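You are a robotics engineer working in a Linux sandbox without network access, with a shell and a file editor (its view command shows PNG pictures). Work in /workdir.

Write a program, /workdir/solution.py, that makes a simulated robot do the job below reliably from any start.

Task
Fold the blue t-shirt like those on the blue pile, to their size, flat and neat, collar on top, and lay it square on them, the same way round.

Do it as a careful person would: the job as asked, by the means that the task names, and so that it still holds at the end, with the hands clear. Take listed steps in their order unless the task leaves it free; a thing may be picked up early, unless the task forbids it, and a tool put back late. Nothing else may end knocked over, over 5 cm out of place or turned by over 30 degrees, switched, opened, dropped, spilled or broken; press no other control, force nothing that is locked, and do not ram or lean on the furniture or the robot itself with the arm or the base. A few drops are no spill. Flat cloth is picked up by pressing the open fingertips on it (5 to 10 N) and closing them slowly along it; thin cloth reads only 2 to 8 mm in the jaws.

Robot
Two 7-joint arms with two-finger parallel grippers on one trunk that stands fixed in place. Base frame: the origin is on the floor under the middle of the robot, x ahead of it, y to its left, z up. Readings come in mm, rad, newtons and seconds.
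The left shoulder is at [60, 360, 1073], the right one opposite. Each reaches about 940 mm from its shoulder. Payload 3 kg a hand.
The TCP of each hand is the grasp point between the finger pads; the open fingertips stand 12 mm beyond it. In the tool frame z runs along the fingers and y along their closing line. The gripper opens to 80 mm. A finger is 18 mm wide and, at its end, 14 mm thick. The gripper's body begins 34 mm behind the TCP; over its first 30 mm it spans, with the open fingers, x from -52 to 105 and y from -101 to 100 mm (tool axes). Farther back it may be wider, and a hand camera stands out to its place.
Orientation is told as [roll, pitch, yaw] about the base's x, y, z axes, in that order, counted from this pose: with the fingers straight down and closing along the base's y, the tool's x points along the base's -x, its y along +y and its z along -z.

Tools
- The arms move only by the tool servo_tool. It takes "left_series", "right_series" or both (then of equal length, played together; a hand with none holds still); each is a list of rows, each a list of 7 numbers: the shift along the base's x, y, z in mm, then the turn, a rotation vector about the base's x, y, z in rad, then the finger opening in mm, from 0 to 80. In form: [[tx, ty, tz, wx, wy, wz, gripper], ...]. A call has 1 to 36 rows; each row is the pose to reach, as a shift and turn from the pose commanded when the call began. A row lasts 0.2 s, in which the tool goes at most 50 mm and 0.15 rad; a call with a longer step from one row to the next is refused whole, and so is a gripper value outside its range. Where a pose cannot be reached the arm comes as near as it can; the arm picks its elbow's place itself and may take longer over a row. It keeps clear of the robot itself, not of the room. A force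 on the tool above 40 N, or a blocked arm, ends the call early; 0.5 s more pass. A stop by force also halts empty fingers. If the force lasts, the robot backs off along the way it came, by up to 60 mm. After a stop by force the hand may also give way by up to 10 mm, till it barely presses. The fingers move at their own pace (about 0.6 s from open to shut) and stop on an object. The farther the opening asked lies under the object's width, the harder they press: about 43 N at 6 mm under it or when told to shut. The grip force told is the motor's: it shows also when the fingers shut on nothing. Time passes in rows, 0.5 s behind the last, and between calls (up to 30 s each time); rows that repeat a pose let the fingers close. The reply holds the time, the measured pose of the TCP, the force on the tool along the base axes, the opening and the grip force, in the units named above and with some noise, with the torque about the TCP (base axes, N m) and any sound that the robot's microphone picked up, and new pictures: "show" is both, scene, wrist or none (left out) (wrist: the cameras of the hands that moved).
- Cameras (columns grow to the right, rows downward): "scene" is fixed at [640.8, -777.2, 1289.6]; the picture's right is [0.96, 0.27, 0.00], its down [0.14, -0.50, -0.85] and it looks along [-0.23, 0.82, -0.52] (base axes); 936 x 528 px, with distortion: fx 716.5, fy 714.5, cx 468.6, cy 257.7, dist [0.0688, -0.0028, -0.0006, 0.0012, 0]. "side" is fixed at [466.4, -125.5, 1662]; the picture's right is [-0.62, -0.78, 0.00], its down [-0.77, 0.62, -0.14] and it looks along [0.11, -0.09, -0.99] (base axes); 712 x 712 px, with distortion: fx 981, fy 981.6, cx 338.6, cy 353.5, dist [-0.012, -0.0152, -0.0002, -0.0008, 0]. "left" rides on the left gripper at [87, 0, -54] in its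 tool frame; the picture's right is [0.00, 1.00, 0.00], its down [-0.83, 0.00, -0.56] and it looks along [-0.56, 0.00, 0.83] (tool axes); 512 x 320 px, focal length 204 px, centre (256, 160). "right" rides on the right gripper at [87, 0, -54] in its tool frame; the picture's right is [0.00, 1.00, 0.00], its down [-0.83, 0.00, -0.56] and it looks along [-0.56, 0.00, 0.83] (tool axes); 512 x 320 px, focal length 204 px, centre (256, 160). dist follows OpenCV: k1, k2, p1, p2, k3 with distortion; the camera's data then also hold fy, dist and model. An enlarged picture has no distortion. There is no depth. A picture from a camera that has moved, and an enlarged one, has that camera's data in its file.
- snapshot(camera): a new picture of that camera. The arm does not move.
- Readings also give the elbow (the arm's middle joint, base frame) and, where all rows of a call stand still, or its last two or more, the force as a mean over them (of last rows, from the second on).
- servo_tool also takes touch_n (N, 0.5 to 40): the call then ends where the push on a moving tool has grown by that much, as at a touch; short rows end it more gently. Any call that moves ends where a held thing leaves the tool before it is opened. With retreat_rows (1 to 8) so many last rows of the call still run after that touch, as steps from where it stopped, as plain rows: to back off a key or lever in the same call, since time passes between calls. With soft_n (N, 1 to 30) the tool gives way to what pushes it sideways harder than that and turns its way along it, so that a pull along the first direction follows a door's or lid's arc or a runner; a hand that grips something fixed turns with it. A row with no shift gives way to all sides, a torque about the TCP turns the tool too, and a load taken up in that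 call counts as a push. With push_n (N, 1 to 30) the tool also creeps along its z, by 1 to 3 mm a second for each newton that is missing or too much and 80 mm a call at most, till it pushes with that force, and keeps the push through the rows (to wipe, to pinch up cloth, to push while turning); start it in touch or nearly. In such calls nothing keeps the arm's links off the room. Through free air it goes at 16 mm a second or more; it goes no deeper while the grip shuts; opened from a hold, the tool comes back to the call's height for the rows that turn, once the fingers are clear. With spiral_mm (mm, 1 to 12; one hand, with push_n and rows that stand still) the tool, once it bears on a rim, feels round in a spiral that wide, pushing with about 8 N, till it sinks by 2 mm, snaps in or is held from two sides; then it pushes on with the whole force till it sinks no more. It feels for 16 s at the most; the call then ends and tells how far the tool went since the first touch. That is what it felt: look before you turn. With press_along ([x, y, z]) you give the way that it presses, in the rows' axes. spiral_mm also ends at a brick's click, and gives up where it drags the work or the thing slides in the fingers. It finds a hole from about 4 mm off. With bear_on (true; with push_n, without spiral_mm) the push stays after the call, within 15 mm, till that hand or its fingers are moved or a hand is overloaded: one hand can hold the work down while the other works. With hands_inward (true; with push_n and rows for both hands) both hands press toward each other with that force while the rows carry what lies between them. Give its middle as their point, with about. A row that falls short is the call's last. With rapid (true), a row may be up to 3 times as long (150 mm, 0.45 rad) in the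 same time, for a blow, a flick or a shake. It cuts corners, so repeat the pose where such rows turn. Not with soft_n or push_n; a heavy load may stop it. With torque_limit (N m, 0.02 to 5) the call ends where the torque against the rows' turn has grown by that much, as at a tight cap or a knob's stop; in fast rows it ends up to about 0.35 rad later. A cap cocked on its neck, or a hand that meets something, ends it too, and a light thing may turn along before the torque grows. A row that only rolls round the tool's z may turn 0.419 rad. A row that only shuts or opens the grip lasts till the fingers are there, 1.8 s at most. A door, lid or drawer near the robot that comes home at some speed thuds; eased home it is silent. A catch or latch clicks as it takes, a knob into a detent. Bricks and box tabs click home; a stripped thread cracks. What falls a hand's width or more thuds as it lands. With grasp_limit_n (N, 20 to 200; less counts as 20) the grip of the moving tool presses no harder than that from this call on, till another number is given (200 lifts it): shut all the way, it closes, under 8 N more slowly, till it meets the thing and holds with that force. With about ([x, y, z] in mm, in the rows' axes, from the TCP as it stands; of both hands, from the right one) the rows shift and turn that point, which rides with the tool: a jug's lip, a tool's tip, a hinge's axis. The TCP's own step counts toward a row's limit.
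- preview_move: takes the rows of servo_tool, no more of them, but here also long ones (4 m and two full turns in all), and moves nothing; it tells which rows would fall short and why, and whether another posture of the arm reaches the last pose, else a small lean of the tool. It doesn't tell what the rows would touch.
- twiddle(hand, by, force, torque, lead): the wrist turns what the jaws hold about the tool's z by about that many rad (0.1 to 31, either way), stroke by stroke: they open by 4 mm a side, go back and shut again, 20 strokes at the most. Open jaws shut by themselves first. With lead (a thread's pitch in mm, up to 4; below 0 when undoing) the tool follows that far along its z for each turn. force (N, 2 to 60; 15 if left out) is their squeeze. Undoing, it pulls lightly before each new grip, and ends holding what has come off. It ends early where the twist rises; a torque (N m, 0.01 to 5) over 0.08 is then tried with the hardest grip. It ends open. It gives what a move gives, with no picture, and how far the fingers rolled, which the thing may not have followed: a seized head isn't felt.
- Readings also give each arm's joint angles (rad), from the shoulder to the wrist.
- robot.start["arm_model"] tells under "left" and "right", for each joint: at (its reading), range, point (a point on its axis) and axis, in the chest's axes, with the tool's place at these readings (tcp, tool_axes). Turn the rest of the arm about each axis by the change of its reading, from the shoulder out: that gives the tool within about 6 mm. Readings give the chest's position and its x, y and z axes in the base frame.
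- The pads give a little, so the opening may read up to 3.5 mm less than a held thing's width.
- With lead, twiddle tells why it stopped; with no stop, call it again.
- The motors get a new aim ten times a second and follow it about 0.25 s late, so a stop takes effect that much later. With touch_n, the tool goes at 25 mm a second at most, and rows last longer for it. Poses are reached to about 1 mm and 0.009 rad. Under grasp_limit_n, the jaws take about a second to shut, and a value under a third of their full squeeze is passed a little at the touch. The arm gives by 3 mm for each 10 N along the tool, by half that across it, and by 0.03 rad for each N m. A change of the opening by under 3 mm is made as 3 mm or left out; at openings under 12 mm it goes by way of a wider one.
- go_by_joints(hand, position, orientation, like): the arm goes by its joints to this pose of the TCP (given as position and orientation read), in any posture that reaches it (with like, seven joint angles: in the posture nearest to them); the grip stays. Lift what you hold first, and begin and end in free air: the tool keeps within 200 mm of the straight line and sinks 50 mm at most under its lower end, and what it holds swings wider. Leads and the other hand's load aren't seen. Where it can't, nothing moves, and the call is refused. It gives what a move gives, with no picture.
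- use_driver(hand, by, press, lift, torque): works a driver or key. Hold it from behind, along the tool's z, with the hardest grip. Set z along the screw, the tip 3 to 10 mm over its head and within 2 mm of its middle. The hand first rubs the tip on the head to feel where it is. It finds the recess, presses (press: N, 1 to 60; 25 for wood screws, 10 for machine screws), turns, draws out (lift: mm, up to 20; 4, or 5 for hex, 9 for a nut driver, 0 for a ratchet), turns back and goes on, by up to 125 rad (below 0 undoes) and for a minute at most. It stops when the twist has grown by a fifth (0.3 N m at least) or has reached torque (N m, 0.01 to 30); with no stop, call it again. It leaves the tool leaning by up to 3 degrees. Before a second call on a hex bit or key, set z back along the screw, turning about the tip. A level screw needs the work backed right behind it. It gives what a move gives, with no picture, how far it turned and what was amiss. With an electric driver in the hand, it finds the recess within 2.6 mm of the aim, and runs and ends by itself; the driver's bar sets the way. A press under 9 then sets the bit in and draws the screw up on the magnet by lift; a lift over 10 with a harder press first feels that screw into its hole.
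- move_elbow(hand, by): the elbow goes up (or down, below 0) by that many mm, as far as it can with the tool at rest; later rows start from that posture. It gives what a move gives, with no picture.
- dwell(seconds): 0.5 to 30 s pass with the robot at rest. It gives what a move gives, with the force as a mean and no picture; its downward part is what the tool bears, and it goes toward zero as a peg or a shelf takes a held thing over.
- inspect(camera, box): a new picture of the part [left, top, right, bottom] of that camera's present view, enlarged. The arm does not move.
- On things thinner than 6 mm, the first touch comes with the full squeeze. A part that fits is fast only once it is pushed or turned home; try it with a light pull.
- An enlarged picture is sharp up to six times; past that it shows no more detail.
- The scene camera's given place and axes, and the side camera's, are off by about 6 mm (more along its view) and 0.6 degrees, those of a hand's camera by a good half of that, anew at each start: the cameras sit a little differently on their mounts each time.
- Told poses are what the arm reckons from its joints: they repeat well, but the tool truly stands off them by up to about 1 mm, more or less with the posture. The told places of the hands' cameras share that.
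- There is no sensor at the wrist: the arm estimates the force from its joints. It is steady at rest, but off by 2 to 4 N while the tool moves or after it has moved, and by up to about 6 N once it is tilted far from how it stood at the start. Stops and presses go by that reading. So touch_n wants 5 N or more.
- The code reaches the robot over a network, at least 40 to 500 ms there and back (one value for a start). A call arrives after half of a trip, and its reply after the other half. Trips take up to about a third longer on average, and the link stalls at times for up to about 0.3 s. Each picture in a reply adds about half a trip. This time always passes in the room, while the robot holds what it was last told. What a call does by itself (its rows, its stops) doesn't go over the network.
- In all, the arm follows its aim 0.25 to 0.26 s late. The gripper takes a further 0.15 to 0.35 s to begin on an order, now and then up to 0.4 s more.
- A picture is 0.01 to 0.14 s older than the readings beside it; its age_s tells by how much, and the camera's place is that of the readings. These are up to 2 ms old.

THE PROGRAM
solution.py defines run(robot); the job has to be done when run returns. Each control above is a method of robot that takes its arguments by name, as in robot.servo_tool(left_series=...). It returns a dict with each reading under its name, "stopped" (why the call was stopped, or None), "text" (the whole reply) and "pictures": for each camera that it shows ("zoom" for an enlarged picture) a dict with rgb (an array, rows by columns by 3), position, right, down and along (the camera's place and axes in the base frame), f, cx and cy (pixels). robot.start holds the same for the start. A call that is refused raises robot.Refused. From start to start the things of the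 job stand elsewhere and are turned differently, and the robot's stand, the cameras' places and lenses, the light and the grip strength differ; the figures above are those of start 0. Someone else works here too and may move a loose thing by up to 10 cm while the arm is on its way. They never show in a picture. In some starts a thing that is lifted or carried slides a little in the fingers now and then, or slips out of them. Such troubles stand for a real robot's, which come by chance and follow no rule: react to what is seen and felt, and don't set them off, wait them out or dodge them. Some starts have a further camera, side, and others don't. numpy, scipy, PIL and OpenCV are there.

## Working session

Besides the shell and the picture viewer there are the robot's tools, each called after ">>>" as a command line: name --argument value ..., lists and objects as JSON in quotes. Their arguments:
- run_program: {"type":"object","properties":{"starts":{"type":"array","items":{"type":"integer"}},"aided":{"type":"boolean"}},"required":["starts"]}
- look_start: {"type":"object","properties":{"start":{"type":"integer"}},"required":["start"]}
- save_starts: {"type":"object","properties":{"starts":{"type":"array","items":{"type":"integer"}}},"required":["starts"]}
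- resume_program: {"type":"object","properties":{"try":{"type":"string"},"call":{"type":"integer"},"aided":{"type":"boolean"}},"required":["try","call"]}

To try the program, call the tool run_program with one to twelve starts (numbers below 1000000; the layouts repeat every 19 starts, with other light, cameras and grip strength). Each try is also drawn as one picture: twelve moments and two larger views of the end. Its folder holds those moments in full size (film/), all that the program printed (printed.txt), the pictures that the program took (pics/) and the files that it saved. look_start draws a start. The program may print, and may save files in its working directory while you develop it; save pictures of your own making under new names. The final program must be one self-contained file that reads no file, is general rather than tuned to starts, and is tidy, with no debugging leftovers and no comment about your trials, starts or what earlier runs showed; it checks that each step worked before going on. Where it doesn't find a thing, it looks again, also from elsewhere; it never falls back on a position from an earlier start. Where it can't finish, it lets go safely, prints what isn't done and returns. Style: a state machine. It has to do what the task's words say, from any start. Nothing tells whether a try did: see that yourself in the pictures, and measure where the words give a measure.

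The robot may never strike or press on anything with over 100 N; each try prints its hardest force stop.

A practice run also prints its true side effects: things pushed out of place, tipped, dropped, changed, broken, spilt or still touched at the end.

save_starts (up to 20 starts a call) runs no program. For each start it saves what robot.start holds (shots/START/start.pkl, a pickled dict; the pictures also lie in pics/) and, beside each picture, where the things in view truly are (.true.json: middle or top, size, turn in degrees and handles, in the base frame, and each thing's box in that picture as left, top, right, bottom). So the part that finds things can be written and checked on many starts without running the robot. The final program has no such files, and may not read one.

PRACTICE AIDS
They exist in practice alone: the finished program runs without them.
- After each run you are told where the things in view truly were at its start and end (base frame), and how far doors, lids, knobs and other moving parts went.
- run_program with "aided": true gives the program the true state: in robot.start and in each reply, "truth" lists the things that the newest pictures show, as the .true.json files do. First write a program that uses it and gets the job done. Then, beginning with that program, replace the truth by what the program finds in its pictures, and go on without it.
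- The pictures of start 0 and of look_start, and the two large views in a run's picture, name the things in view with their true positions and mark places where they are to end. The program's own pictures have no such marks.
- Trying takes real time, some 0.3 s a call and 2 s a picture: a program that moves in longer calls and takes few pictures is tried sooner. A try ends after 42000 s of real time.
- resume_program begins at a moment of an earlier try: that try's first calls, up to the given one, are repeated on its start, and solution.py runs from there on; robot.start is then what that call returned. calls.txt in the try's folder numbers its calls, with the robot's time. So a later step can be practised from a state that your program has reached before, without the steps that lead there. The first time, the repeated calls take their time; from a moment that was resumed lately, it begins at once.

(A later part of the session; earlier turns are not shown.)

View /workdir/v/b.jpg

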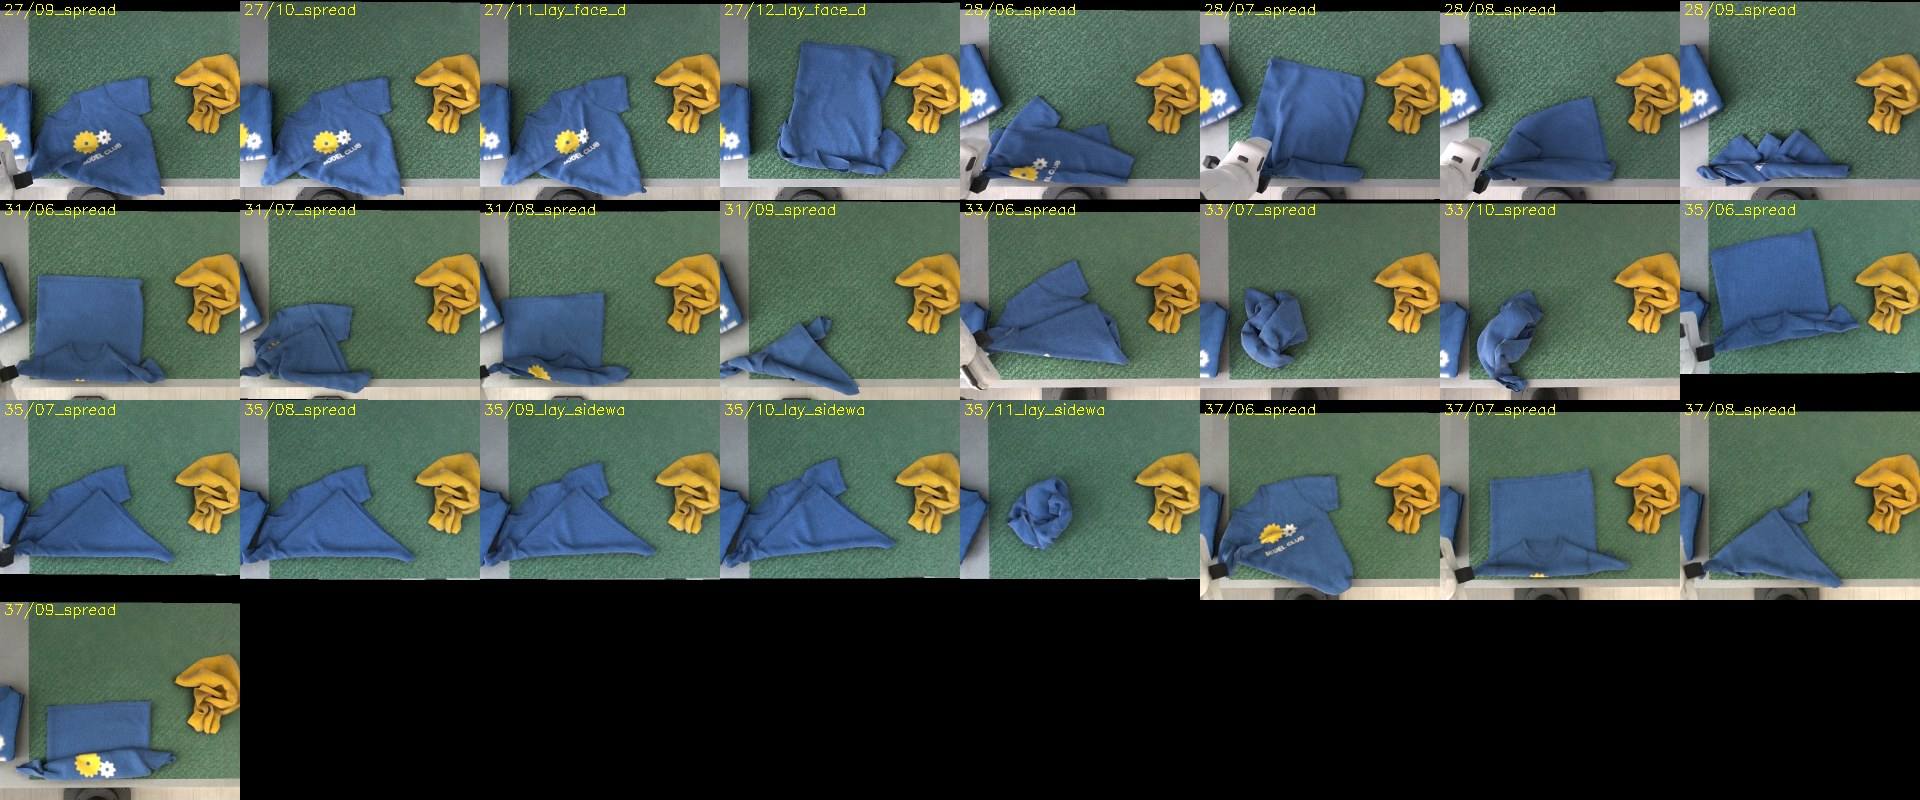

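View /workdir/v/a.jpg

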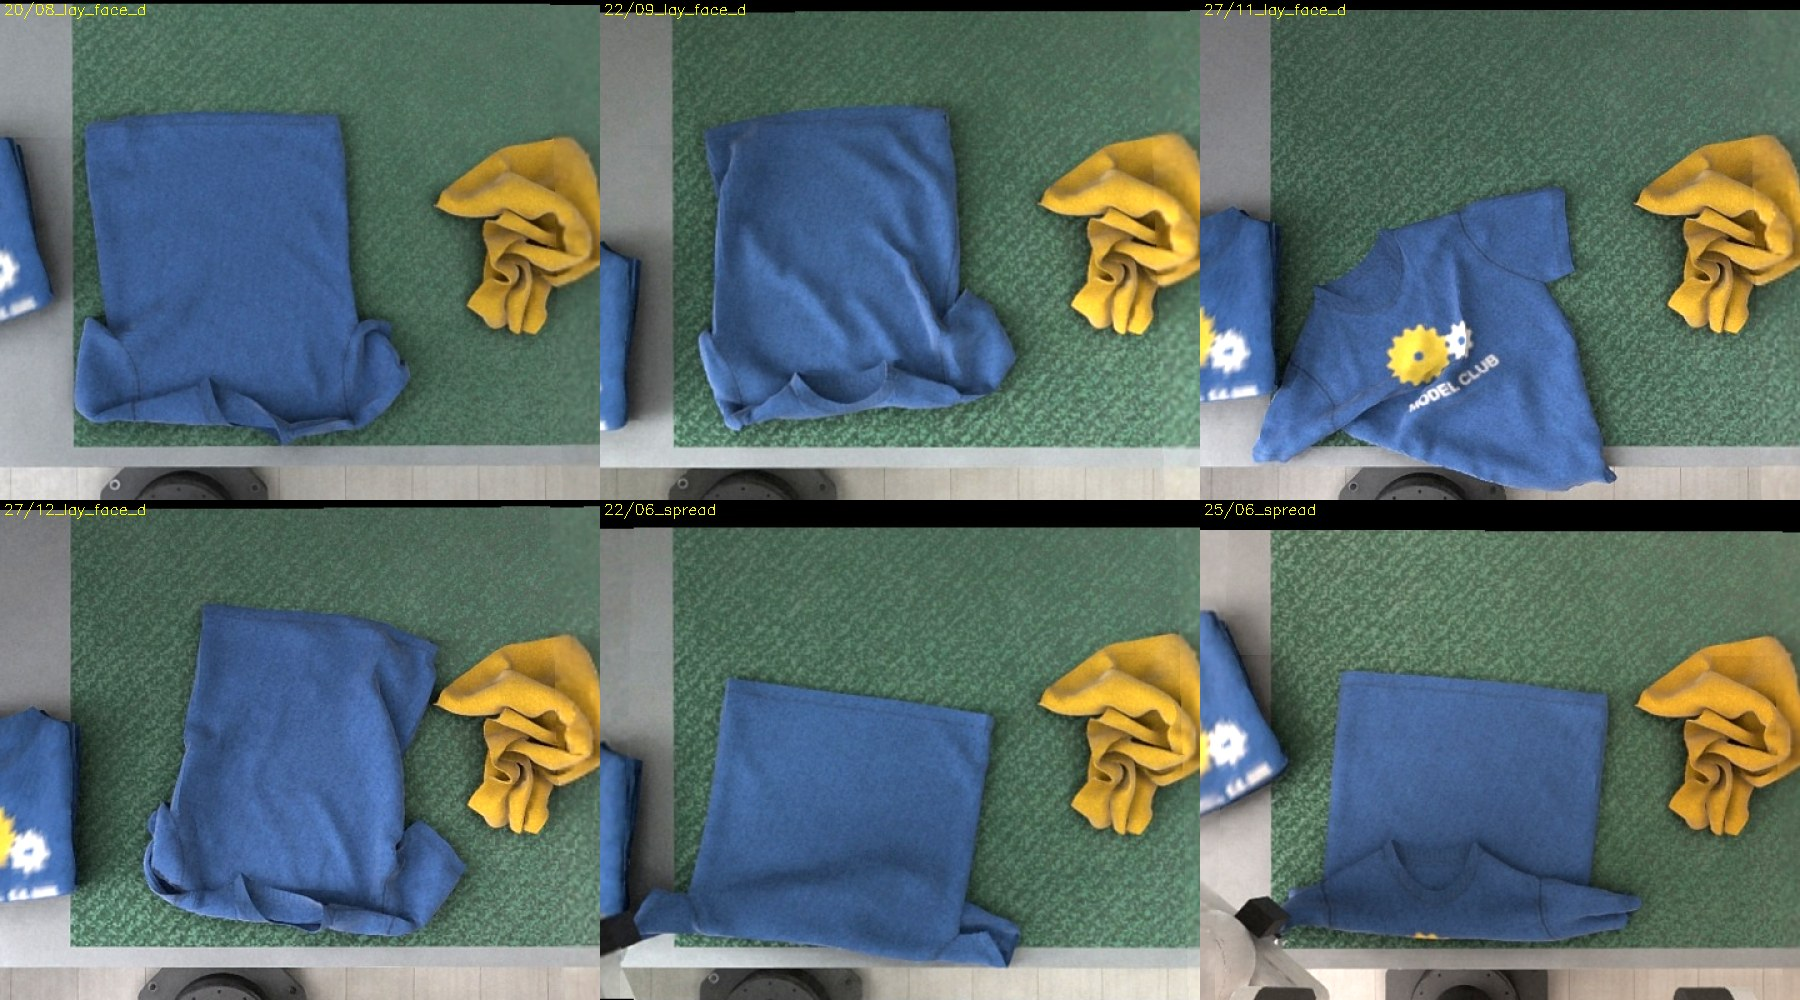

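```bash
cd /workdir
grep -A16 -m1 'lay_face_down' runs/014_start24/log.txt | cut -c1-210; grep -c '!!' runs/014_start24/log.txt; grep '!!' runs/014_start24/log.txt | tail -3 | cut -c1-200; echo; sed -n 8,24p runs/014_start27/log.txt | cut -c1-170; grep -A12 -m1 lay_sideways runs/014_start35/log.txt | cut -c1-200; grep -B4 -A2 recover runs/014_start33/log.txt | cut -c1-150
```

```text
[1733/198 #75] lay_face_down
   pinch {'l': ([438, -304, 756], 2.3, [-2.9, 0.4, 0.1], 0.2), 'r': ([673, -241, 755], 2.3, [3.4, -0.0, -0.0], -0.1)}
   spot [352, -208] 0.00
   !! #81 left hand out of reach, approached as far as the arm can: row 20 (row 20: the arm would meet the other arm; short by 5.0 mm and 0.14 rad)
[1860/225 #81] recover
   let go {'l': ([438, -303, 963], 2.3)}
   !! #82 left hand out of reach, approached as far as the arm can: row 5 (row 5: the arm would meet the other arm; short by 17.0 mm and 0.0 rad)
   !! #83 left hand out of reach, approached as far as the arm can: row 2 (row 2: the arm would meet the other arm; short by 43.0 mm and 0.052 rad)
   spot [384, -156] 0.00
   !! #84 right hand out of reach, approached as far as the arm can: row 18 (row 18: the arm would meet the other arm; short by 31.0 mm and 0.0 rad)
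[1925/233 #84] assess
   let go {'r': ([522, -156, 1043], 2.3)}
   !! #86 left hand out of reach, approached as far as the arm can: row 3 (row 3: the arm would meet the other arm; short by 25.0 mm and 0.035 rad)
   look 9 area 26 gear None ([[470, -83, 742], [582, -134, 746], [580, -101, 764], [473, -215, 741], [504, -197, 784]], 0.18, 836.0)
[1955/238 #89] hang_by_corner
[1955/238 #89] draw_out
   !! #90 left hand out of reach, approached as far as the arm can: row 2 (row 2: the arm would meet the other arm; short by 42.0 mm and 0.052 rad)
105
   !! #210 right hand out of reach, approached as far as the arm can: row 2 (row 2: the arm would meet the other arm; short by 11.0 mm and 0.017 rad)
   !! #211 left hand out of reach, approached as far as the arm can: row 2 (row 2: the arm would meet the other arm; short by 43.0 mm and 0.052 rad)
   !! #211 right hand out of reach, approached as far as the arm can: row 2 (row 2: the arm would meet the other arm; short by 20.0 mm and 0.07 rad)

[27/41 #22] draw_out
   pinch {'r': ([587, -46, 765], 8.1, [3.9, -0.0, -0.0], -0.0)}
   spot [426, -303] 0.90
   !! #28 stopped in row 4 (right hand): the held thing left the tool; the commanded pose is now the measured one
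[275/63 #28] recover
   let go {'r': ([585, -46, 898], 0.0)}
[280/66 #29] assess
   look 4 area 32 gear None ([[520, -124, 743], [567, -81, 742], [616, -142, 741], [494, 14, 741], [600, -39, 742]], 0.22, 795.0)
[283/69 #33] hang_by_corner
[283/69 #33] draw_out
   pinch {'r': ([643, -39, 756], 6.4, [3.9, -0.0, -0.0], 0.0)}
   spot [426, -303] 0.90
[581/102 #40] take_tail
   look 5 area 46 gear [450, -241] ([[629, -59, 747], [601, -58, 742], [437, -282, 741], [467, -315, 741], [435, -300, 837]], 0.31, 872.0)
   let go {'r': ([426, -303, 799], 6.0)}
[684/113 #46] draw_out
   pinch {'r': ([580, -25, 756], 8.5, [1.4, 0.0, 0.0], -0.2)}
[1657/218 #83] lay_sideways
   pinch {'l': ([472, -111, 787], 0.0, [-0.8, 0.0, -0.0], 0.3), 'r': ([646, -290, 754], 4.9, [2.3, -0.0, 0.0], -0.1)}
[1779/241 #89] assess
   let go {'l': ([472, -111, 787], 0.0), 'r': ([646, -290, 754], 4.9)}
   look 9 area 78 gear None ([[635, -332, 756], [440, -555, 746], [704, -386, 742], [438, -72, 796], [585, -157, 742]], 0.54, 796.0)
   layout 5.48 iou 0.53 [598, -156] -2.33 ne+0:1.0 sl+1:1.0 sh+1:0.9 he+1:0.4 sl-1:0.1 sh-1:1.0 he-1:0.0
[1823/250 #94] lay_sideways
   pinch {'l': ([469, -114, 779], 0.0, [-0.8, 0.0, -0.0], 0.3), 'r': ([637, -287, 756], 5.9, [2.3, -0.0, 0.0], -0.0)}
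[1972/274 #100] assess
   let go {'l': ([469, -114, 779], 0.0), 'r': ([637, -287, 756], 5.9)}
   look 10 area 78 gear None ([[639, -327, 750], [463, -556, 745], [715, -372, 741], [431, -67, 784], [586, -154, 742]], 0.53, 784.0)
   layout 5.21 iou 0.52 [595, -149] -2.27 ne+0:0.9 sl+1:1.0 sh+1:0.8 he+1:0.3 sl-1:0.0 sh-1:0.9 he-1:0.0
[2021/283 #105] lay_sideways
   pinch {'r': ([591, -16, 755], 3.9, [2.7, -0.0, 0.0], -0.3)}
   spot [342, -9] 0.10
   !! #64 stopped in row 3 (left hand): the held thing left the tool; the commanded pose is now the measured one
   spot [352, 2] 0.00
[1307/166 #64] recover
   let go {'l': ([549, 229, 1240], 0.0)}
   spot [278, 64] 0.00
--
[2066/248 #99] spread
   pinch {'l': ([513, 144, 756], 6.6, [-2.1, -0.0, -0.0], -0.2)}
   spot [342, -9] 0.10
   spot [352, 2] 0.00
[2298/270 #105] recover
   let go {'l': ([548, 235, 1238], 0.0)}
   elbow left [ 0.1 -0.4 -0.6  2.2 -0.2  1.3 -2.3]
```

```bash
cd /workdir && wc -l dev/*.py && cat dev/a_geom.py dev/b_arms.py
```

```text
   45 dev/a_geom.py
  243 dev/b_arms.py
  153 dev/base.py
  100 dev/c_eyes.py
  165 dev/d_shirt.py
   16 dev/e1.py
   12 dev/e2.py
   22 dev/e3.py
   27 dev/e4.py
   49 dev/e5.py
   15 dev/e6.py
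   13 dev/e7.py
   25 dev/e8.py
  455 dev/e_job.py
  111 dev/f_fold.py
   22 dev/x_dev.py
   57 dev/x_exp.py
   50 dev/y_hooks.py
 1580 total
"""Spread a crumpled t-shirt, fold it and lay it on the pile of folded ones.

Lengths are in mm and angles in rad, in the robot's base frame.
"""
import cv2
import numpy as np
from scipy import ndimage as ndi
from scipy.spatial import cKDTree
from scipy.spatial.transform import Rotation

HANDS = ("left", "right")
SIDE = {"left": 1.0, "right": -1.0}
OTHER = {"left": "right", "right": "left"}


# ---------------------------------------------------------------- geometry

def unit(v):
    return np.asarray(v, float) / max(np.linalg.norm(v), 1e-9)


def heading(a):
    return np.array([np.cos(a), np.sin(a)])


def angle(v):
    return float(np.arctan2(v[1], v[0]))


def wrap(a, period=2 * np.pi):
    return (a + period / 2) % period - period / 2


def turn(a):
    return np.array([[np.cos(a), -np.sin(a)], [np.sin(a), np.cos(a)]])


def dist(a, b):
    return float(np.linalg.norm(np.asarray(a) - np.asarray(b)))


def at(xy, z):
    return np.array([xy[0], xy[1], z], float)


# ---------------------------------------------------------------- arms
# A pose is [x, y, z, yaw, lean x, lean y, opening]; the fingertips lean from
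# straight down along the lean vector.

DOWN = np.diag([-1.0, 1.0, -1.0])
CAMERA = np.array([87.0, 0.0, -54.0])
WRIST_RANGE = (265.0, 700.0)
UPPER_ARM, FOREARM = 327.0, 393.0
HAND_BALLS = np.array([[0, -50, -75, 52], [0, 0, -75, 52], [0, 50, -75, 52], [0, 0, -15, 25],
                       [87, 0, -54, 35], [0, 0, -150, 55], [0, 0, -215, 58]], float)
UNDERSIDE = np.array([[x, y, -34] for x in (-35, 35) for y in (-100, -50, 0, 50, 100)]
                     + [[-52, 0, -34], [105, 0, -34]], float)


def shoulder(hand):
    return np.array([60.0, 360.0 * SIDE[hand], 1073.0])


def azimuth(hand, p):
    return angle(np.asarray(p)[:2] - shoulder(hand)[:2])


def tool_axes(pose):
    tilt = Rotation.from_rotvec([pose[5], -pose[4], 0]).as_matrix()
    spin = np.eye(3)
    spin[:2, :2] = turn(pose[3])
    return tilt @ spin @ DOWN


def wrist(hand, pose):
    z = tool_axes(pose)[:, 2]
    flange = pose[:3] - 207 * z
    back = shoulder(hand) - flange
    return flange + 88 * unit(back - z * (back @ z))


def stretch(hand, pose):
    return dist(wrist(hand, pose), shoulder(hand))


def yaw_range(hand, p):
    middle = azimuth(hand, p) - 0.785 * SIDE[hand]
    return middle - 2.65, middle + 2.65


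def within_reach(hand, pose):
    """The pose with its yaw and lean changed as little as the arm needs."""
    pose = pose.copy()
    pose[3] = np.clip(pose[3], *yaw_range(hand, pose))
    outward = heading(azimuth(hand, pose))
    for _ in range(120):
        reach = stretch(hand, pose)
        if WRIST_RANGE[0] <= reach <= WRIST_RANGE[1] or np.linalg.norm(pose[4:6]) > 1.1:
            break
        pose[4:6] += outward * (0.01 if reach > WRIST_RANGE[1] else -0.01)
    return pose


def balls(hand, pose):
    """Spheres (x, y, z, radius) round the hand and the forearm."""
    low = wrist(hand, pose)
    line = unit(low - shoulder(hand))
    reach = stretch(hand, pose)
    along = (reach ** 2 + UPPER_ARM ** 2 - FOREARM ** 2) / (2 * reach)
    up = unit(np.array([0, 0, 1.0]) - line * line[2])
    elbow = shoulder(hand) + along * line + up * np.sqrt(max(UPPER_ARM ** 2 - along ** 2, 0))
    arm = [[*(low + (elbow - low) * t), 62 + 30 * t] for t in np.linspace(0, 1, 6)]
    centres = pose[:3] + HAND_BALLS[:, :3] @ tool_axes(pose).T
    return np.vstack([np.c_[centres, HAND_BALLS[:, 3]], arm])


def gap(a, b):
    apart = np.linalg.norm(a[:, None, :3] - b[None, :, :3], axis=2)
    return float((apart - a[:, None, 3] - b[None, :, 3]).min())


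def yaw_to_close(hand, direction):
    """The handiest yaw at which the fingers close along a direction."""
    usual = -SIDE[hand] * 1.7
    return usual + wrap(angle(direction) + np.pi / 2 - usual, np.pi)


def yaw_to_face(hand, direction):
    """The yaw at which the fingers close across a direction, with the camera behind them."""
    usual = -SIDE[hand] * np.pi / 2
    return usual + wrap(angle(direction) - usual)


def table_poses(hand, p, wish, slack, heights):
    """(cost, pose) for pinching at p with level fingertips, closing within slack of yaw wish."""
    found = []
    low, high = yaw_range(hand, p)
    for change in np.arange(-15, 16) * np.pi / 8:
        yaw, off = wish + change, abs(wrap(change, np.pi))
        if off > slack + 1e-6 or not low <= yaw <= high:
            continue
        for lean in (0, -0.2, 0.2, -0.4, -0.6):
            pose = np.array([*p, yaw, *(lean * heading(yaw)), 40.0])
            if WRIST_RANGE[0] <= stretch(hand, pose) <= WRIST_RANGE[1]:
                body = pose[:3] + UNDERSIDE @ tool_axes(pose).T
                sunk = max(0.0, np.max(heights(body) - body[:, 2]))
                found.append((off + 0.15 * abs(change) + 1.5 * abs(lean) + sunk / 10, pose))
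    return sorted(found, key=lambda item: item[0])


def plan_pinch(targets, slack, heights, fixed=None):
    """(cost, poses) for targets {hand: (point, yaw)}, or None if they cannot be met."""
    options = {h: [(c, pose, balls(h, pose))
                   for c, pose in table_poses(h, *targets[h], slack, heights)] for h in targets}
    for h, pose in (fixed or {}).items():
        options[h] = [(0.0, pose, balls(h, pose))]
    if not all(options.values()):
        return None
    if len(options) == 1:
        return next((found[0][0], {h: found[0][1]}) for h, found in options.items())
    best = None
    for left in options["left"]:
        for right in options["right"]:
            cost = left[0] + right[0]
            if best and cost >= best[0]:
                break
            clear = gap(left[2], right[2])
            cost += max(0.0, 60 - clear) / 30
            if clear >= 25 and (not best or cost < best[0]):
                poses = {"left": left[1], "right": right[1]}
                best = (cost, {h: poses[h] for h in targets})
    return best


class Arms:
    """Moves the hands through waypoints and keeps the newest readings."""

    def __init__(self, robot):
        self.robot = robot
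        self.now = robot.start
        self.pose = {}
        for hand in HANDS:
            self.read_pose(hand, 80.0 if self.width(hand) > 16 else 0.0)

    def width(self, hand):
        return self.now[hand + "_grip_width"]

    def place(self, hand):
        return self.pose[hand][:3].copy()

    def read_pose(self, hand, opening):
        p = np.array(self.now[hand + "_position"], float)
        axes = Rotation.from_euler("xyz", self.now[hand + "_orientation"]).as_matrix() @ DOWN
        lean = unit(axes[:2, 2]) * np.arccos(np.clip(-axes[2, 2], -1, 1))
        spin = Rotation.from_rotvec([lean[1], -lean[0], 0]).as_matrix().T @ axes @ DOWN
        middle = np.mean(yaw_range(hand, p))
        self.pose[hand] = np.array([*p, middle + wrap(angle(spin[:2, 0]) - middle), *lean, opening])

    def rows(self, legs):
        """Poses of each moving hand, row by row, through legs [{hand: changes, options}]."""
        hands = [h for h in HANDS if any(h in leg for leg in legs)]
        aim = {h: self.pose[h].copy() for h in hands}
        rows = {h: [self.pose[h]] for h in hands}
        for leg in legs:
            begin = {h: aim[h].copy() for h in hands}
            for h in hands:
                for key, part in (("p", slice(0, 3)), ("z", 2), ("yaw", 3), ("lean", slice(4, 6)),
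                                  ("grip", 6)):
                    aim[h][part] = leg.get(h, {}).get(key, aim[h][part])
            step = leg.get("step", 45.0)
            count = max(leg.get("rows", 1), *(int(np.ceil(dist(aim[h][:3], begin[h][:3]) / step))
                                              for h in hands))
            for _ in range(6):
                new = {h: [within_reach(h, begin[h] + (aim[h] - begin[h]) * k / count)
                           for k in range(1, count + 1)] for h in hands}
                swing = max(np.linalg.norm(np.diff([rows[h][-1]] + new[h], axis=0)[:, 3:6],
                                           axis=1).max() for h in hands)
                if swing <= 0.14:
                    break
                count = int(np.ceil(count * swing / 0.135))
            for h in hands:
                rows[h] += new[h]
        return {h: rows[h][1:] for h in hands}

    def move(self, *legs, **options):
        """Run the legs; False if the motion was cut short."""
        rows = self.rows(legs)
        for first in range(0, len(next(iter(rows.values()))), 36):
            series = {}
            for h in rows:
                base, part = self.pose[h], rows[h][first:first + 36]
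                back = tool_axes(base).T
                series[h + "_series"] = [
                    [*(r[:3] - base[:3]).tolist(),
                     *Rotation.from_matrix(tool_axes(r) @ back).as_rotvec().tolist(),
                     float(np.clip(r[6], 0, 80))] for r in part]
                self.pose[h] = part[-1]
            self.now = self.robot.servo_tool(show="none", **series, **options)
            short = bool(self.now["stopped"]) or "out of reach" in self.now["text"]
            if short or "push_n" in options:
                for h in rows:
                    self.read_pose(h, self.pose[h][6])
            if short:
                return False
        return True

    def clearance(self, legs):
        """The least gap between the two arms on the way through the legs."""
        rows = self.rows(legs)
        count = len(next(iter(rows.values())))
        return min(gap(*(balls(h, rows[h][k] if h in rows else self.pose[h]) for h in HANDS))
                   for k in range(count))

    def travel(self, goals, level):
        """Bring empty hands to their poses above the level, in an order that keeps them apart."""
        rise = {h: {"z": max(self.pose[h][2], level)} for h in goals}
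        to = {h: aim_at(goals[h]) for h in goals}
        aside = {h: aim_at(parked(h)) for h in goals}
        orders = [[to], [{h: to[h]} for h in goals], [{h: to[h]} for h in reversed(goals)],
                  [aside, to], [{h: aside[h]} for h in goals] + [to],
                  [{h: aside[h]} for h in reversed(goals)] + [to]]
        gaps = []
        for order in orders:
            gaps.append(self.clearance([rise, *order]))
            if gaps[-1] >= 20:
                break
        arrived = self.move(rise, *orders[int(np.argmax(gaps))])
        for hand in goals:
            self.raise_elbow(hand)
        return arrived

    def raise_elbow(self, hand):
        """Bring back an elbow that has wandered from above the arm."""
        if dist(self.now[hand + "_elbow"], balls(hand, self.pose[hand])[-1, :3]) > 110:
            try:
                self.now = self.robot.move_elbow(hand=hand, by=300)
            except self.robot.Refused:
                pass


def aim_at(pose):
    return {"p": pose[:3], "yaw": pose[3], "lean": pose[4:6], "grip": pose[6]}


def parked(hand):
    return np.array([440.0, 600.0 * SIDE[hand], 1170.0, -SIDE[hand] * np.pi * 0.6, 0.0, 0.0, 80.0])
```

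```bash
cd /workdir && cat dev/c_eyes.py dev/d_shirt.py
```

```text
# ---------------------------------------------------------------- pictures
# Pictures are redrawn as seen from straight above: rows run toward the robot,
# columns to its right.

CELL = 1.5
FAR, LEFT = 1150.0, 600.0
GRID = np.stack(np.meshgrid(FAR - CELL * np.arange(700), LEFT - CELL * np.arange(1000),
                            indexing="ij"), -1)
ZOOMS = ([128, 0, 384, 160], [128, 60, 384, 220])
FINGERS_ROW = 220
MAT_TINT = (1.29, 1.15)  # green over red and over blue, in white light


def cell(xy):
    """Row and column of base-frame points."""
    index = np.rint((np.array([FAR, LEFT]) - np.asarray(xy)[..., :2]) / CELL).astype(int)
    return (np.clip(index[..., 0], 0, GRID.shape[0] - 1),
            np.clip(index[..., 1], 0, GRID.shape[1] - 1))


def filled(outline):
    area = np.zeros(GRID.shape[:2], "u1")
    cv2.fillPoly(area, [np.stack(cell(outline)[::-1], 1)], 1)
    return area > 0


def grown(mask, by):
    return cv2.distanceTransform((~mask).astype("u1"), cv2.DIST_L2, 5) <= by / CELL


def blobs(mask, least):
    """Connected parts of at least that area, largest first."""
    labels, _ = ndi.label(ndi.binary_opening(mask, iterations=2))
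    areas = np.bincount(labels.ravel()) * CELL ** 2
    return [labels == k for k in np.argsort(-areas) if k and areas[k] >= least]


def sample(picture, points):
    """The picture's colours at a grid of points in the room; black where it does not see them."""
    ray = points - np.asarray(picture["position"])
    depth = np.maximum(ray @ np.asarray(picture["along"]), 1e-3)
    u = picture["f"] * (ray @ np.asarray(picture["right"])) / depth + picture["cx"] - 0.5
    v = picture["f"] * (ray @ np.asarray(picture["down"])) / depth + picture["cy"] - 0.5
    height, width = picture["rgb"].shape[:2]
    colours = cv2.remap(picture["rgb"], u.astype("f4"), v.astype("f4"), cv2.INTER_LINEAR)
    return colours * ((u >= 0) & (u <= width - 1) & (v >= 0) & (v <= height - 1))[..., None]


def level_of(pictures, region, levels):
    """The height at which two pictures agree best over a grid of places."""
    def detail(picture, z):
        grey = sample(picture, np.dstack([region, np.full(region.shape[:2], z)])).mean(2)
        seen = ndi.binary_erosion(grey > 0, iterations=6)
        return np.tanh((ndi.gaussian_filter(grey, 1) - ndi.gaussian_filter(grey, 3)) / 3) * seen

    def agreement(z):
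        a, b = (detail(picture, z) for picture in pictures)
        both = (a != 0) & (b != 0)
        return np.sum(a * b) / np.sqrt(np.sum(a[both] ** 2) * np.sum(b[both] ** 2) + 1)

    return float(max(levels, key=agreement))


class View:
    """Pictures of one camera pose, redrawn on the level plane at height z."""

    def __init__(self, pictures, z):
        self.z, self.eye = z, np.asarray(pictures[0]["position"])
        points = np.dstack([GRID, np.full(GRID.shape[:2], z)])
        self.rgb = np.zeros(points.shape, np.uint8)
        for picture in pictures:
            colours = sample(picture, points)
            seen = colours.any(2)
            both = seen & self.rgb.any(2)
            exposure = self.rgb[both].mean() / colours[both].mean() if both.any() else 1.0
            self.rgb[seen] = np.clip(colours[seen] * exposure, 0, 255)
        self.seen = ndi.binary_erosion(self.rgb.any(2), iterations=3)
        r, g, b = np.moveaxis(cv2.GaussianBlur(self.rgb, (0, 0), 1).astype(float) + 3, -1, 0)
        mat = (g > 1.12 * r) & (g > b)
        if mat.sum() > 5000:
            r = r * np.clip(np.median(g[mat] / r[mat]) / MAT_TINT[0], 0.85, 1.15)
            b = b * np.clip(np.median(g[mat] / b[mat]) / MAT_TINT[1], 0.85, 1.15)
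        self.light = (r + g + b) / 3
        self.blue = (b / g > 1.22) & (b / r > 1.45)
        self.green = (g / r > 1.13) & (g / b > 1.05)
        self.yellow = (r / b > 1.7) & (g / b > 1.4)
        self.grey = np.maximum.reduce([r, g, b]) < 1.3 * np.minimum.reduce([r, g, b])

    def shown_at(self, xy, z):
        """Where points at height z appear in this view."""
        return self.eye[:2] + (xy - self.eye[:2]) * (self.eye[2] - self.z) / (self.eye[2] - z)

    def with_print(self, cloth):
        """A blue mask together with the yellow and white print in it."""
        between = ~grown(~grown(cloth, 45), 45)
        white = self.grey & (self.light > 1.9 * np.median(self.light[cloth]))
        ink = grown(between & (self.yellow | white), 4) & between
        return blobs(ndi.binary_fill_holes(cloth | ink), 0)[0]


# ---------------------------------------------------------------- the shirt
# Shirt coordinates: along, from the collar's tips to the hem, and across.

HALF_OUTLINE = np.array([[16, 0], [12, 32], [0, 52], [17, 66], [40, 131], [104, 246], [180, 196],
                         [168, 160], [427, 161]], float)
OUTLINE = np.vstack([HALF_OUTLINE, (HALF_OUTLINE * [1, -1])[:0:-1]])


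def resample(loop, spacing):
    """Evenly spaced points round a closed line, with their outward normals."""
    loop = np.asarray(loop, float)
    ahead = np.roll(loop, -1, 0)
    if np.sum(loop[:, 0] * ahead[:, 1] - loop[:, 1] * ahead[:, 0]) < 0:
        loop = loop[::-1]
    closed = np.vstack([loop, loop[:1]])
    run = np.r_[0, np.cumsum(np.linalg.norm(np.diff(closed, axis=0), axis=1))]
    marks = np.linspace(0, run[-1], max(8, int(run[-1] / spacing)), endpoint=False)
    points = np.stack([np.interp(marks, run, closed[:, k]) for k in (0, 1)], 1)
    tangent = ndi.gaussian_filter1d(points, 4.0 / spacing, axis=0, order=1, mode="wrap")
    normals = tangent[:, ::-1] * [1, -1]
    return points, normals / np.maximum(np.linalg.norm(normals, axis=1, keepdims=True), 1e-9)


EDGE, EDGE_NORMALS = resample(OUTLINE, 5.0)


def edge_near(point, radius):
    return np.linalg.norm(EDGE - point, axis=1) < radius


PARTS = {("neck", 0): edge_near([10, 0], 85)}
for _side in (1, -1):
    PARTS["sleeve", _side] = edge_near([145, 200 * _side], 78)
    PARTS["shoulder", _side] = edge_near([40, 131 * _side], 50)
    PARTS["hem", _side] = edge_near([427, 161 * _side], 70)
PART_WEIGHT = {"neck": 1.0, "sleeve": 2.0, "shoulder": 0.3, "hem": 0.7}


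class Patch:
    """A piece of cloth in a view from above."""

    def __init__(self, view, blue):
        self.mask = mask = view.with_print(blue)
        gears = blobs(view.yellow & mask, 300)
        self.gear = GRID[gears[0]].mean(0) if gears else None
        self.points = GRID[mask]
        self.centre = self.points.mean(0)
        self.area = mask.sum() * CELL ** 2
        rim = max(cv2.findContours(mask.astype("u1"), cv2.RETR_EXTERNAL, cv2.CHAIN_APPROX_NONE)[0],
                  key=len)[:, 0]
        self.edge, self.normals = resample(GRID[rim[:, 1], rim[:, 0]], 3.0)
        self.tree = cKDTree(np.c_[self.edge, 12 * self.normals])

    def inward(self, tip, radius=35):
        return unit(self.points[np.linalg.norm(self.points - tip, axis=1) < radius].mean(0) - tip)

    def inside_edge(self, near, depth):
        """The point that deep inside the nearest bit of the edge."""
        rim = self.edge[np.argmin(np.linalg.norm(self.edge - near, axis=1))]
        return rim + depth * self.inward(rim)

    def corners(self):
        """(sharpness, point) of the outline's outward corners, sharpest first."""
        before, after = np.roll(self.edge, 10, 0) - self.edge, np.roll(self.edge, -10, 0) - self.edge
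        bend = -np.sum((before + after) * self.normals, 1) / 60
        peaks = (bend == ndi.maximum_filter1d(bend, 13, mode="wrap")) & (bend > 0.35)
        return sorted(zip(bend[peaks], self.edge[peaks]), key=lambda item: -item[0])


class Frame:
    """Coordinates on the table: along a direction from an origin, and across to its left."""

    def __init__(self, origin, direction):
        self.origin, self.direction = np.asarray(origin, float), direction

    def place(self, points):
        return self.origin + np.asarray(points, float) @ turn(self.direction).T

    def own(self, points):
        return (np.asarray(points, float) - self.origin) @ turn(self.direction)


class Oblong(Frame):
    """The rectangle of a folded patch, from the middle of its end that lies against the direction."""

    def __init__(self, patch, direction):
        for _ in range(3):
            off = wrap(np.arctan2(*patch.normals.T[::-1]) - direction - np.pi / 2, np.pi)
            direction += np.mean(off[np.abs(off) < 0.3]) if (np.abs(off) < 0.3).any() else 0.0
        edge, normals = patch.edge @ turn(direction), patch.normals @ turn(direction)

        def side(axis, sign):
            return sign * np.percentile(sign * edge[sign * normals[:, axis] > 0.8, axis], 70)

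        near, left, right = side(0, -1), side(1, 1), side(1, -1)
        super().__init__(turn(direction) @ [near, (left + right) / 2], direction)
        self.length, self.width = edge[:, 0].max() - near, left - right
        self.fill = patch.area / (self.length * self.width)

    def middle(self):
        return self.place([self.length / 2, 0])

    def outline(self):
        return self.place([[a * self.length, c * self.width / 2]
                           for a, c in ((0, 1), (1, 1), (1, -1), (0, -1))])


class Layout(Frame):
    """The flat shirt's outline set on a patch, and how well each part of it shows there."""

    def __init__(self, patch, origin, direction):
        super().__init__(origin, direction)
        for limit in (18, 14, 11, 9, 9):
            apart, index = self.pair_up(patch)
            near = apart < limit
            if near.sum() < 10:
                break
            mine, normals = self.place(EDGE[near]), patch.normals[index[near]]
            middle = mine.mean(0)
            lever = np.sum((mine - middle) @ turn(np.pi / 2).T * normals, 1) / 100
            terms = np.c_[normals, lever]
            miss = np.sum((patch.edge[index[near]] - mine) * normals, 1)
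            step = np.linalg.solve(terms.T @ terms + 0.5 * np.eye(3), terms.T @ miss)
            self.origin = middle + step[:2] + turn(step[2] / 100) @ (self.origin - middle)
            self.direction += step[2] / 100
        self.fit = fit = np.clip((15 - self.pair_up(patch)[0]) / 8, 0, 1)
        self.shown = {part: float(fit[where].mean()) for part, where in PARTS.items()}
        self.traced = float(fit.mean())
        area = filled(self.place(OUTLINE))
        self.overlap = float((patch.mask & area).sum() / (patch.mask | area).sum())
        self.inside = float(area[patch.mask].mean())
        self.score = (sum(PART_WEIGHT[part[0]] * max(0.0, shown - 0.5) * 2
                          for part, shown in self.shown.items()) + 2 * self.traced + self.inside)

    def shoulder_point(self, side):
        """The outermost point of a shoulder, up to its seam, whose edge shows."""
        line = [np.array([17 + 0.354 * (across - 66), across * side]) for across in (85, 100, 115, 130)]
        shows = [self.fit[edge_near(point, 8)].mean() > 0.5 for point in line[1:]]
        return self.place(line[(shows + [False]).index(False)])

    def pair_up(self, patch):
        normals = EDGE_NORMALS @ turn(self.direction).T
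        return patch.tree.query(np.c_[self.place(EDGE), 12 * normals])


def find_layouts(patch):
    """Ways in which the flat outline matches the patch's edge, best first."""
    weight = 0.3 + sum(PART_WEIGHT[part[0]] * where for part, where in PARTS.items())
    seen = np.arctan2(patch.normals[:, 1], patch.normals[:, 0])
    own = np.arctan2(EDGE_NORMALS[:, 1], EDGE_NORMALS[:, 0])
    pivot, bins = np.array([180.0, 0.0]), np.arange(-480, 481, 8.0)
    directions = np.radians(np.arange(0, 360, 4))
    votes = []
    for direction in directions:
        i, j = np.nonzero(np.abs(wrap(seen[:, None] - own[None] - direction)) < 0.3)
        spots = patch.edge[i] - (EDGE[j] - pivot) @ turn(direction).T - patch.centre
        votes.append(ndi.gaussian_filter(np.histogram2d(*spots.T, [bins, bins], weights=weight[j])[0], 0.7))
    votes = np.array(votes)
    peaks = np.argwhere(votes == ndi.maximum_filter(votes, (5, 7, 7), mode="wrap"))
    peaks = peaks[np.argsort(-votes[tuple(peaks.T)])[:60]]
    layouts = [Layout(patch, patch.centre + bins[[i, j]] + 4 - turn(directions[k]) @ pivot, directions[k])
               for k, i, j in peaks]
    return sorted(layouts, key=lambda layout: -layout.score)
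```

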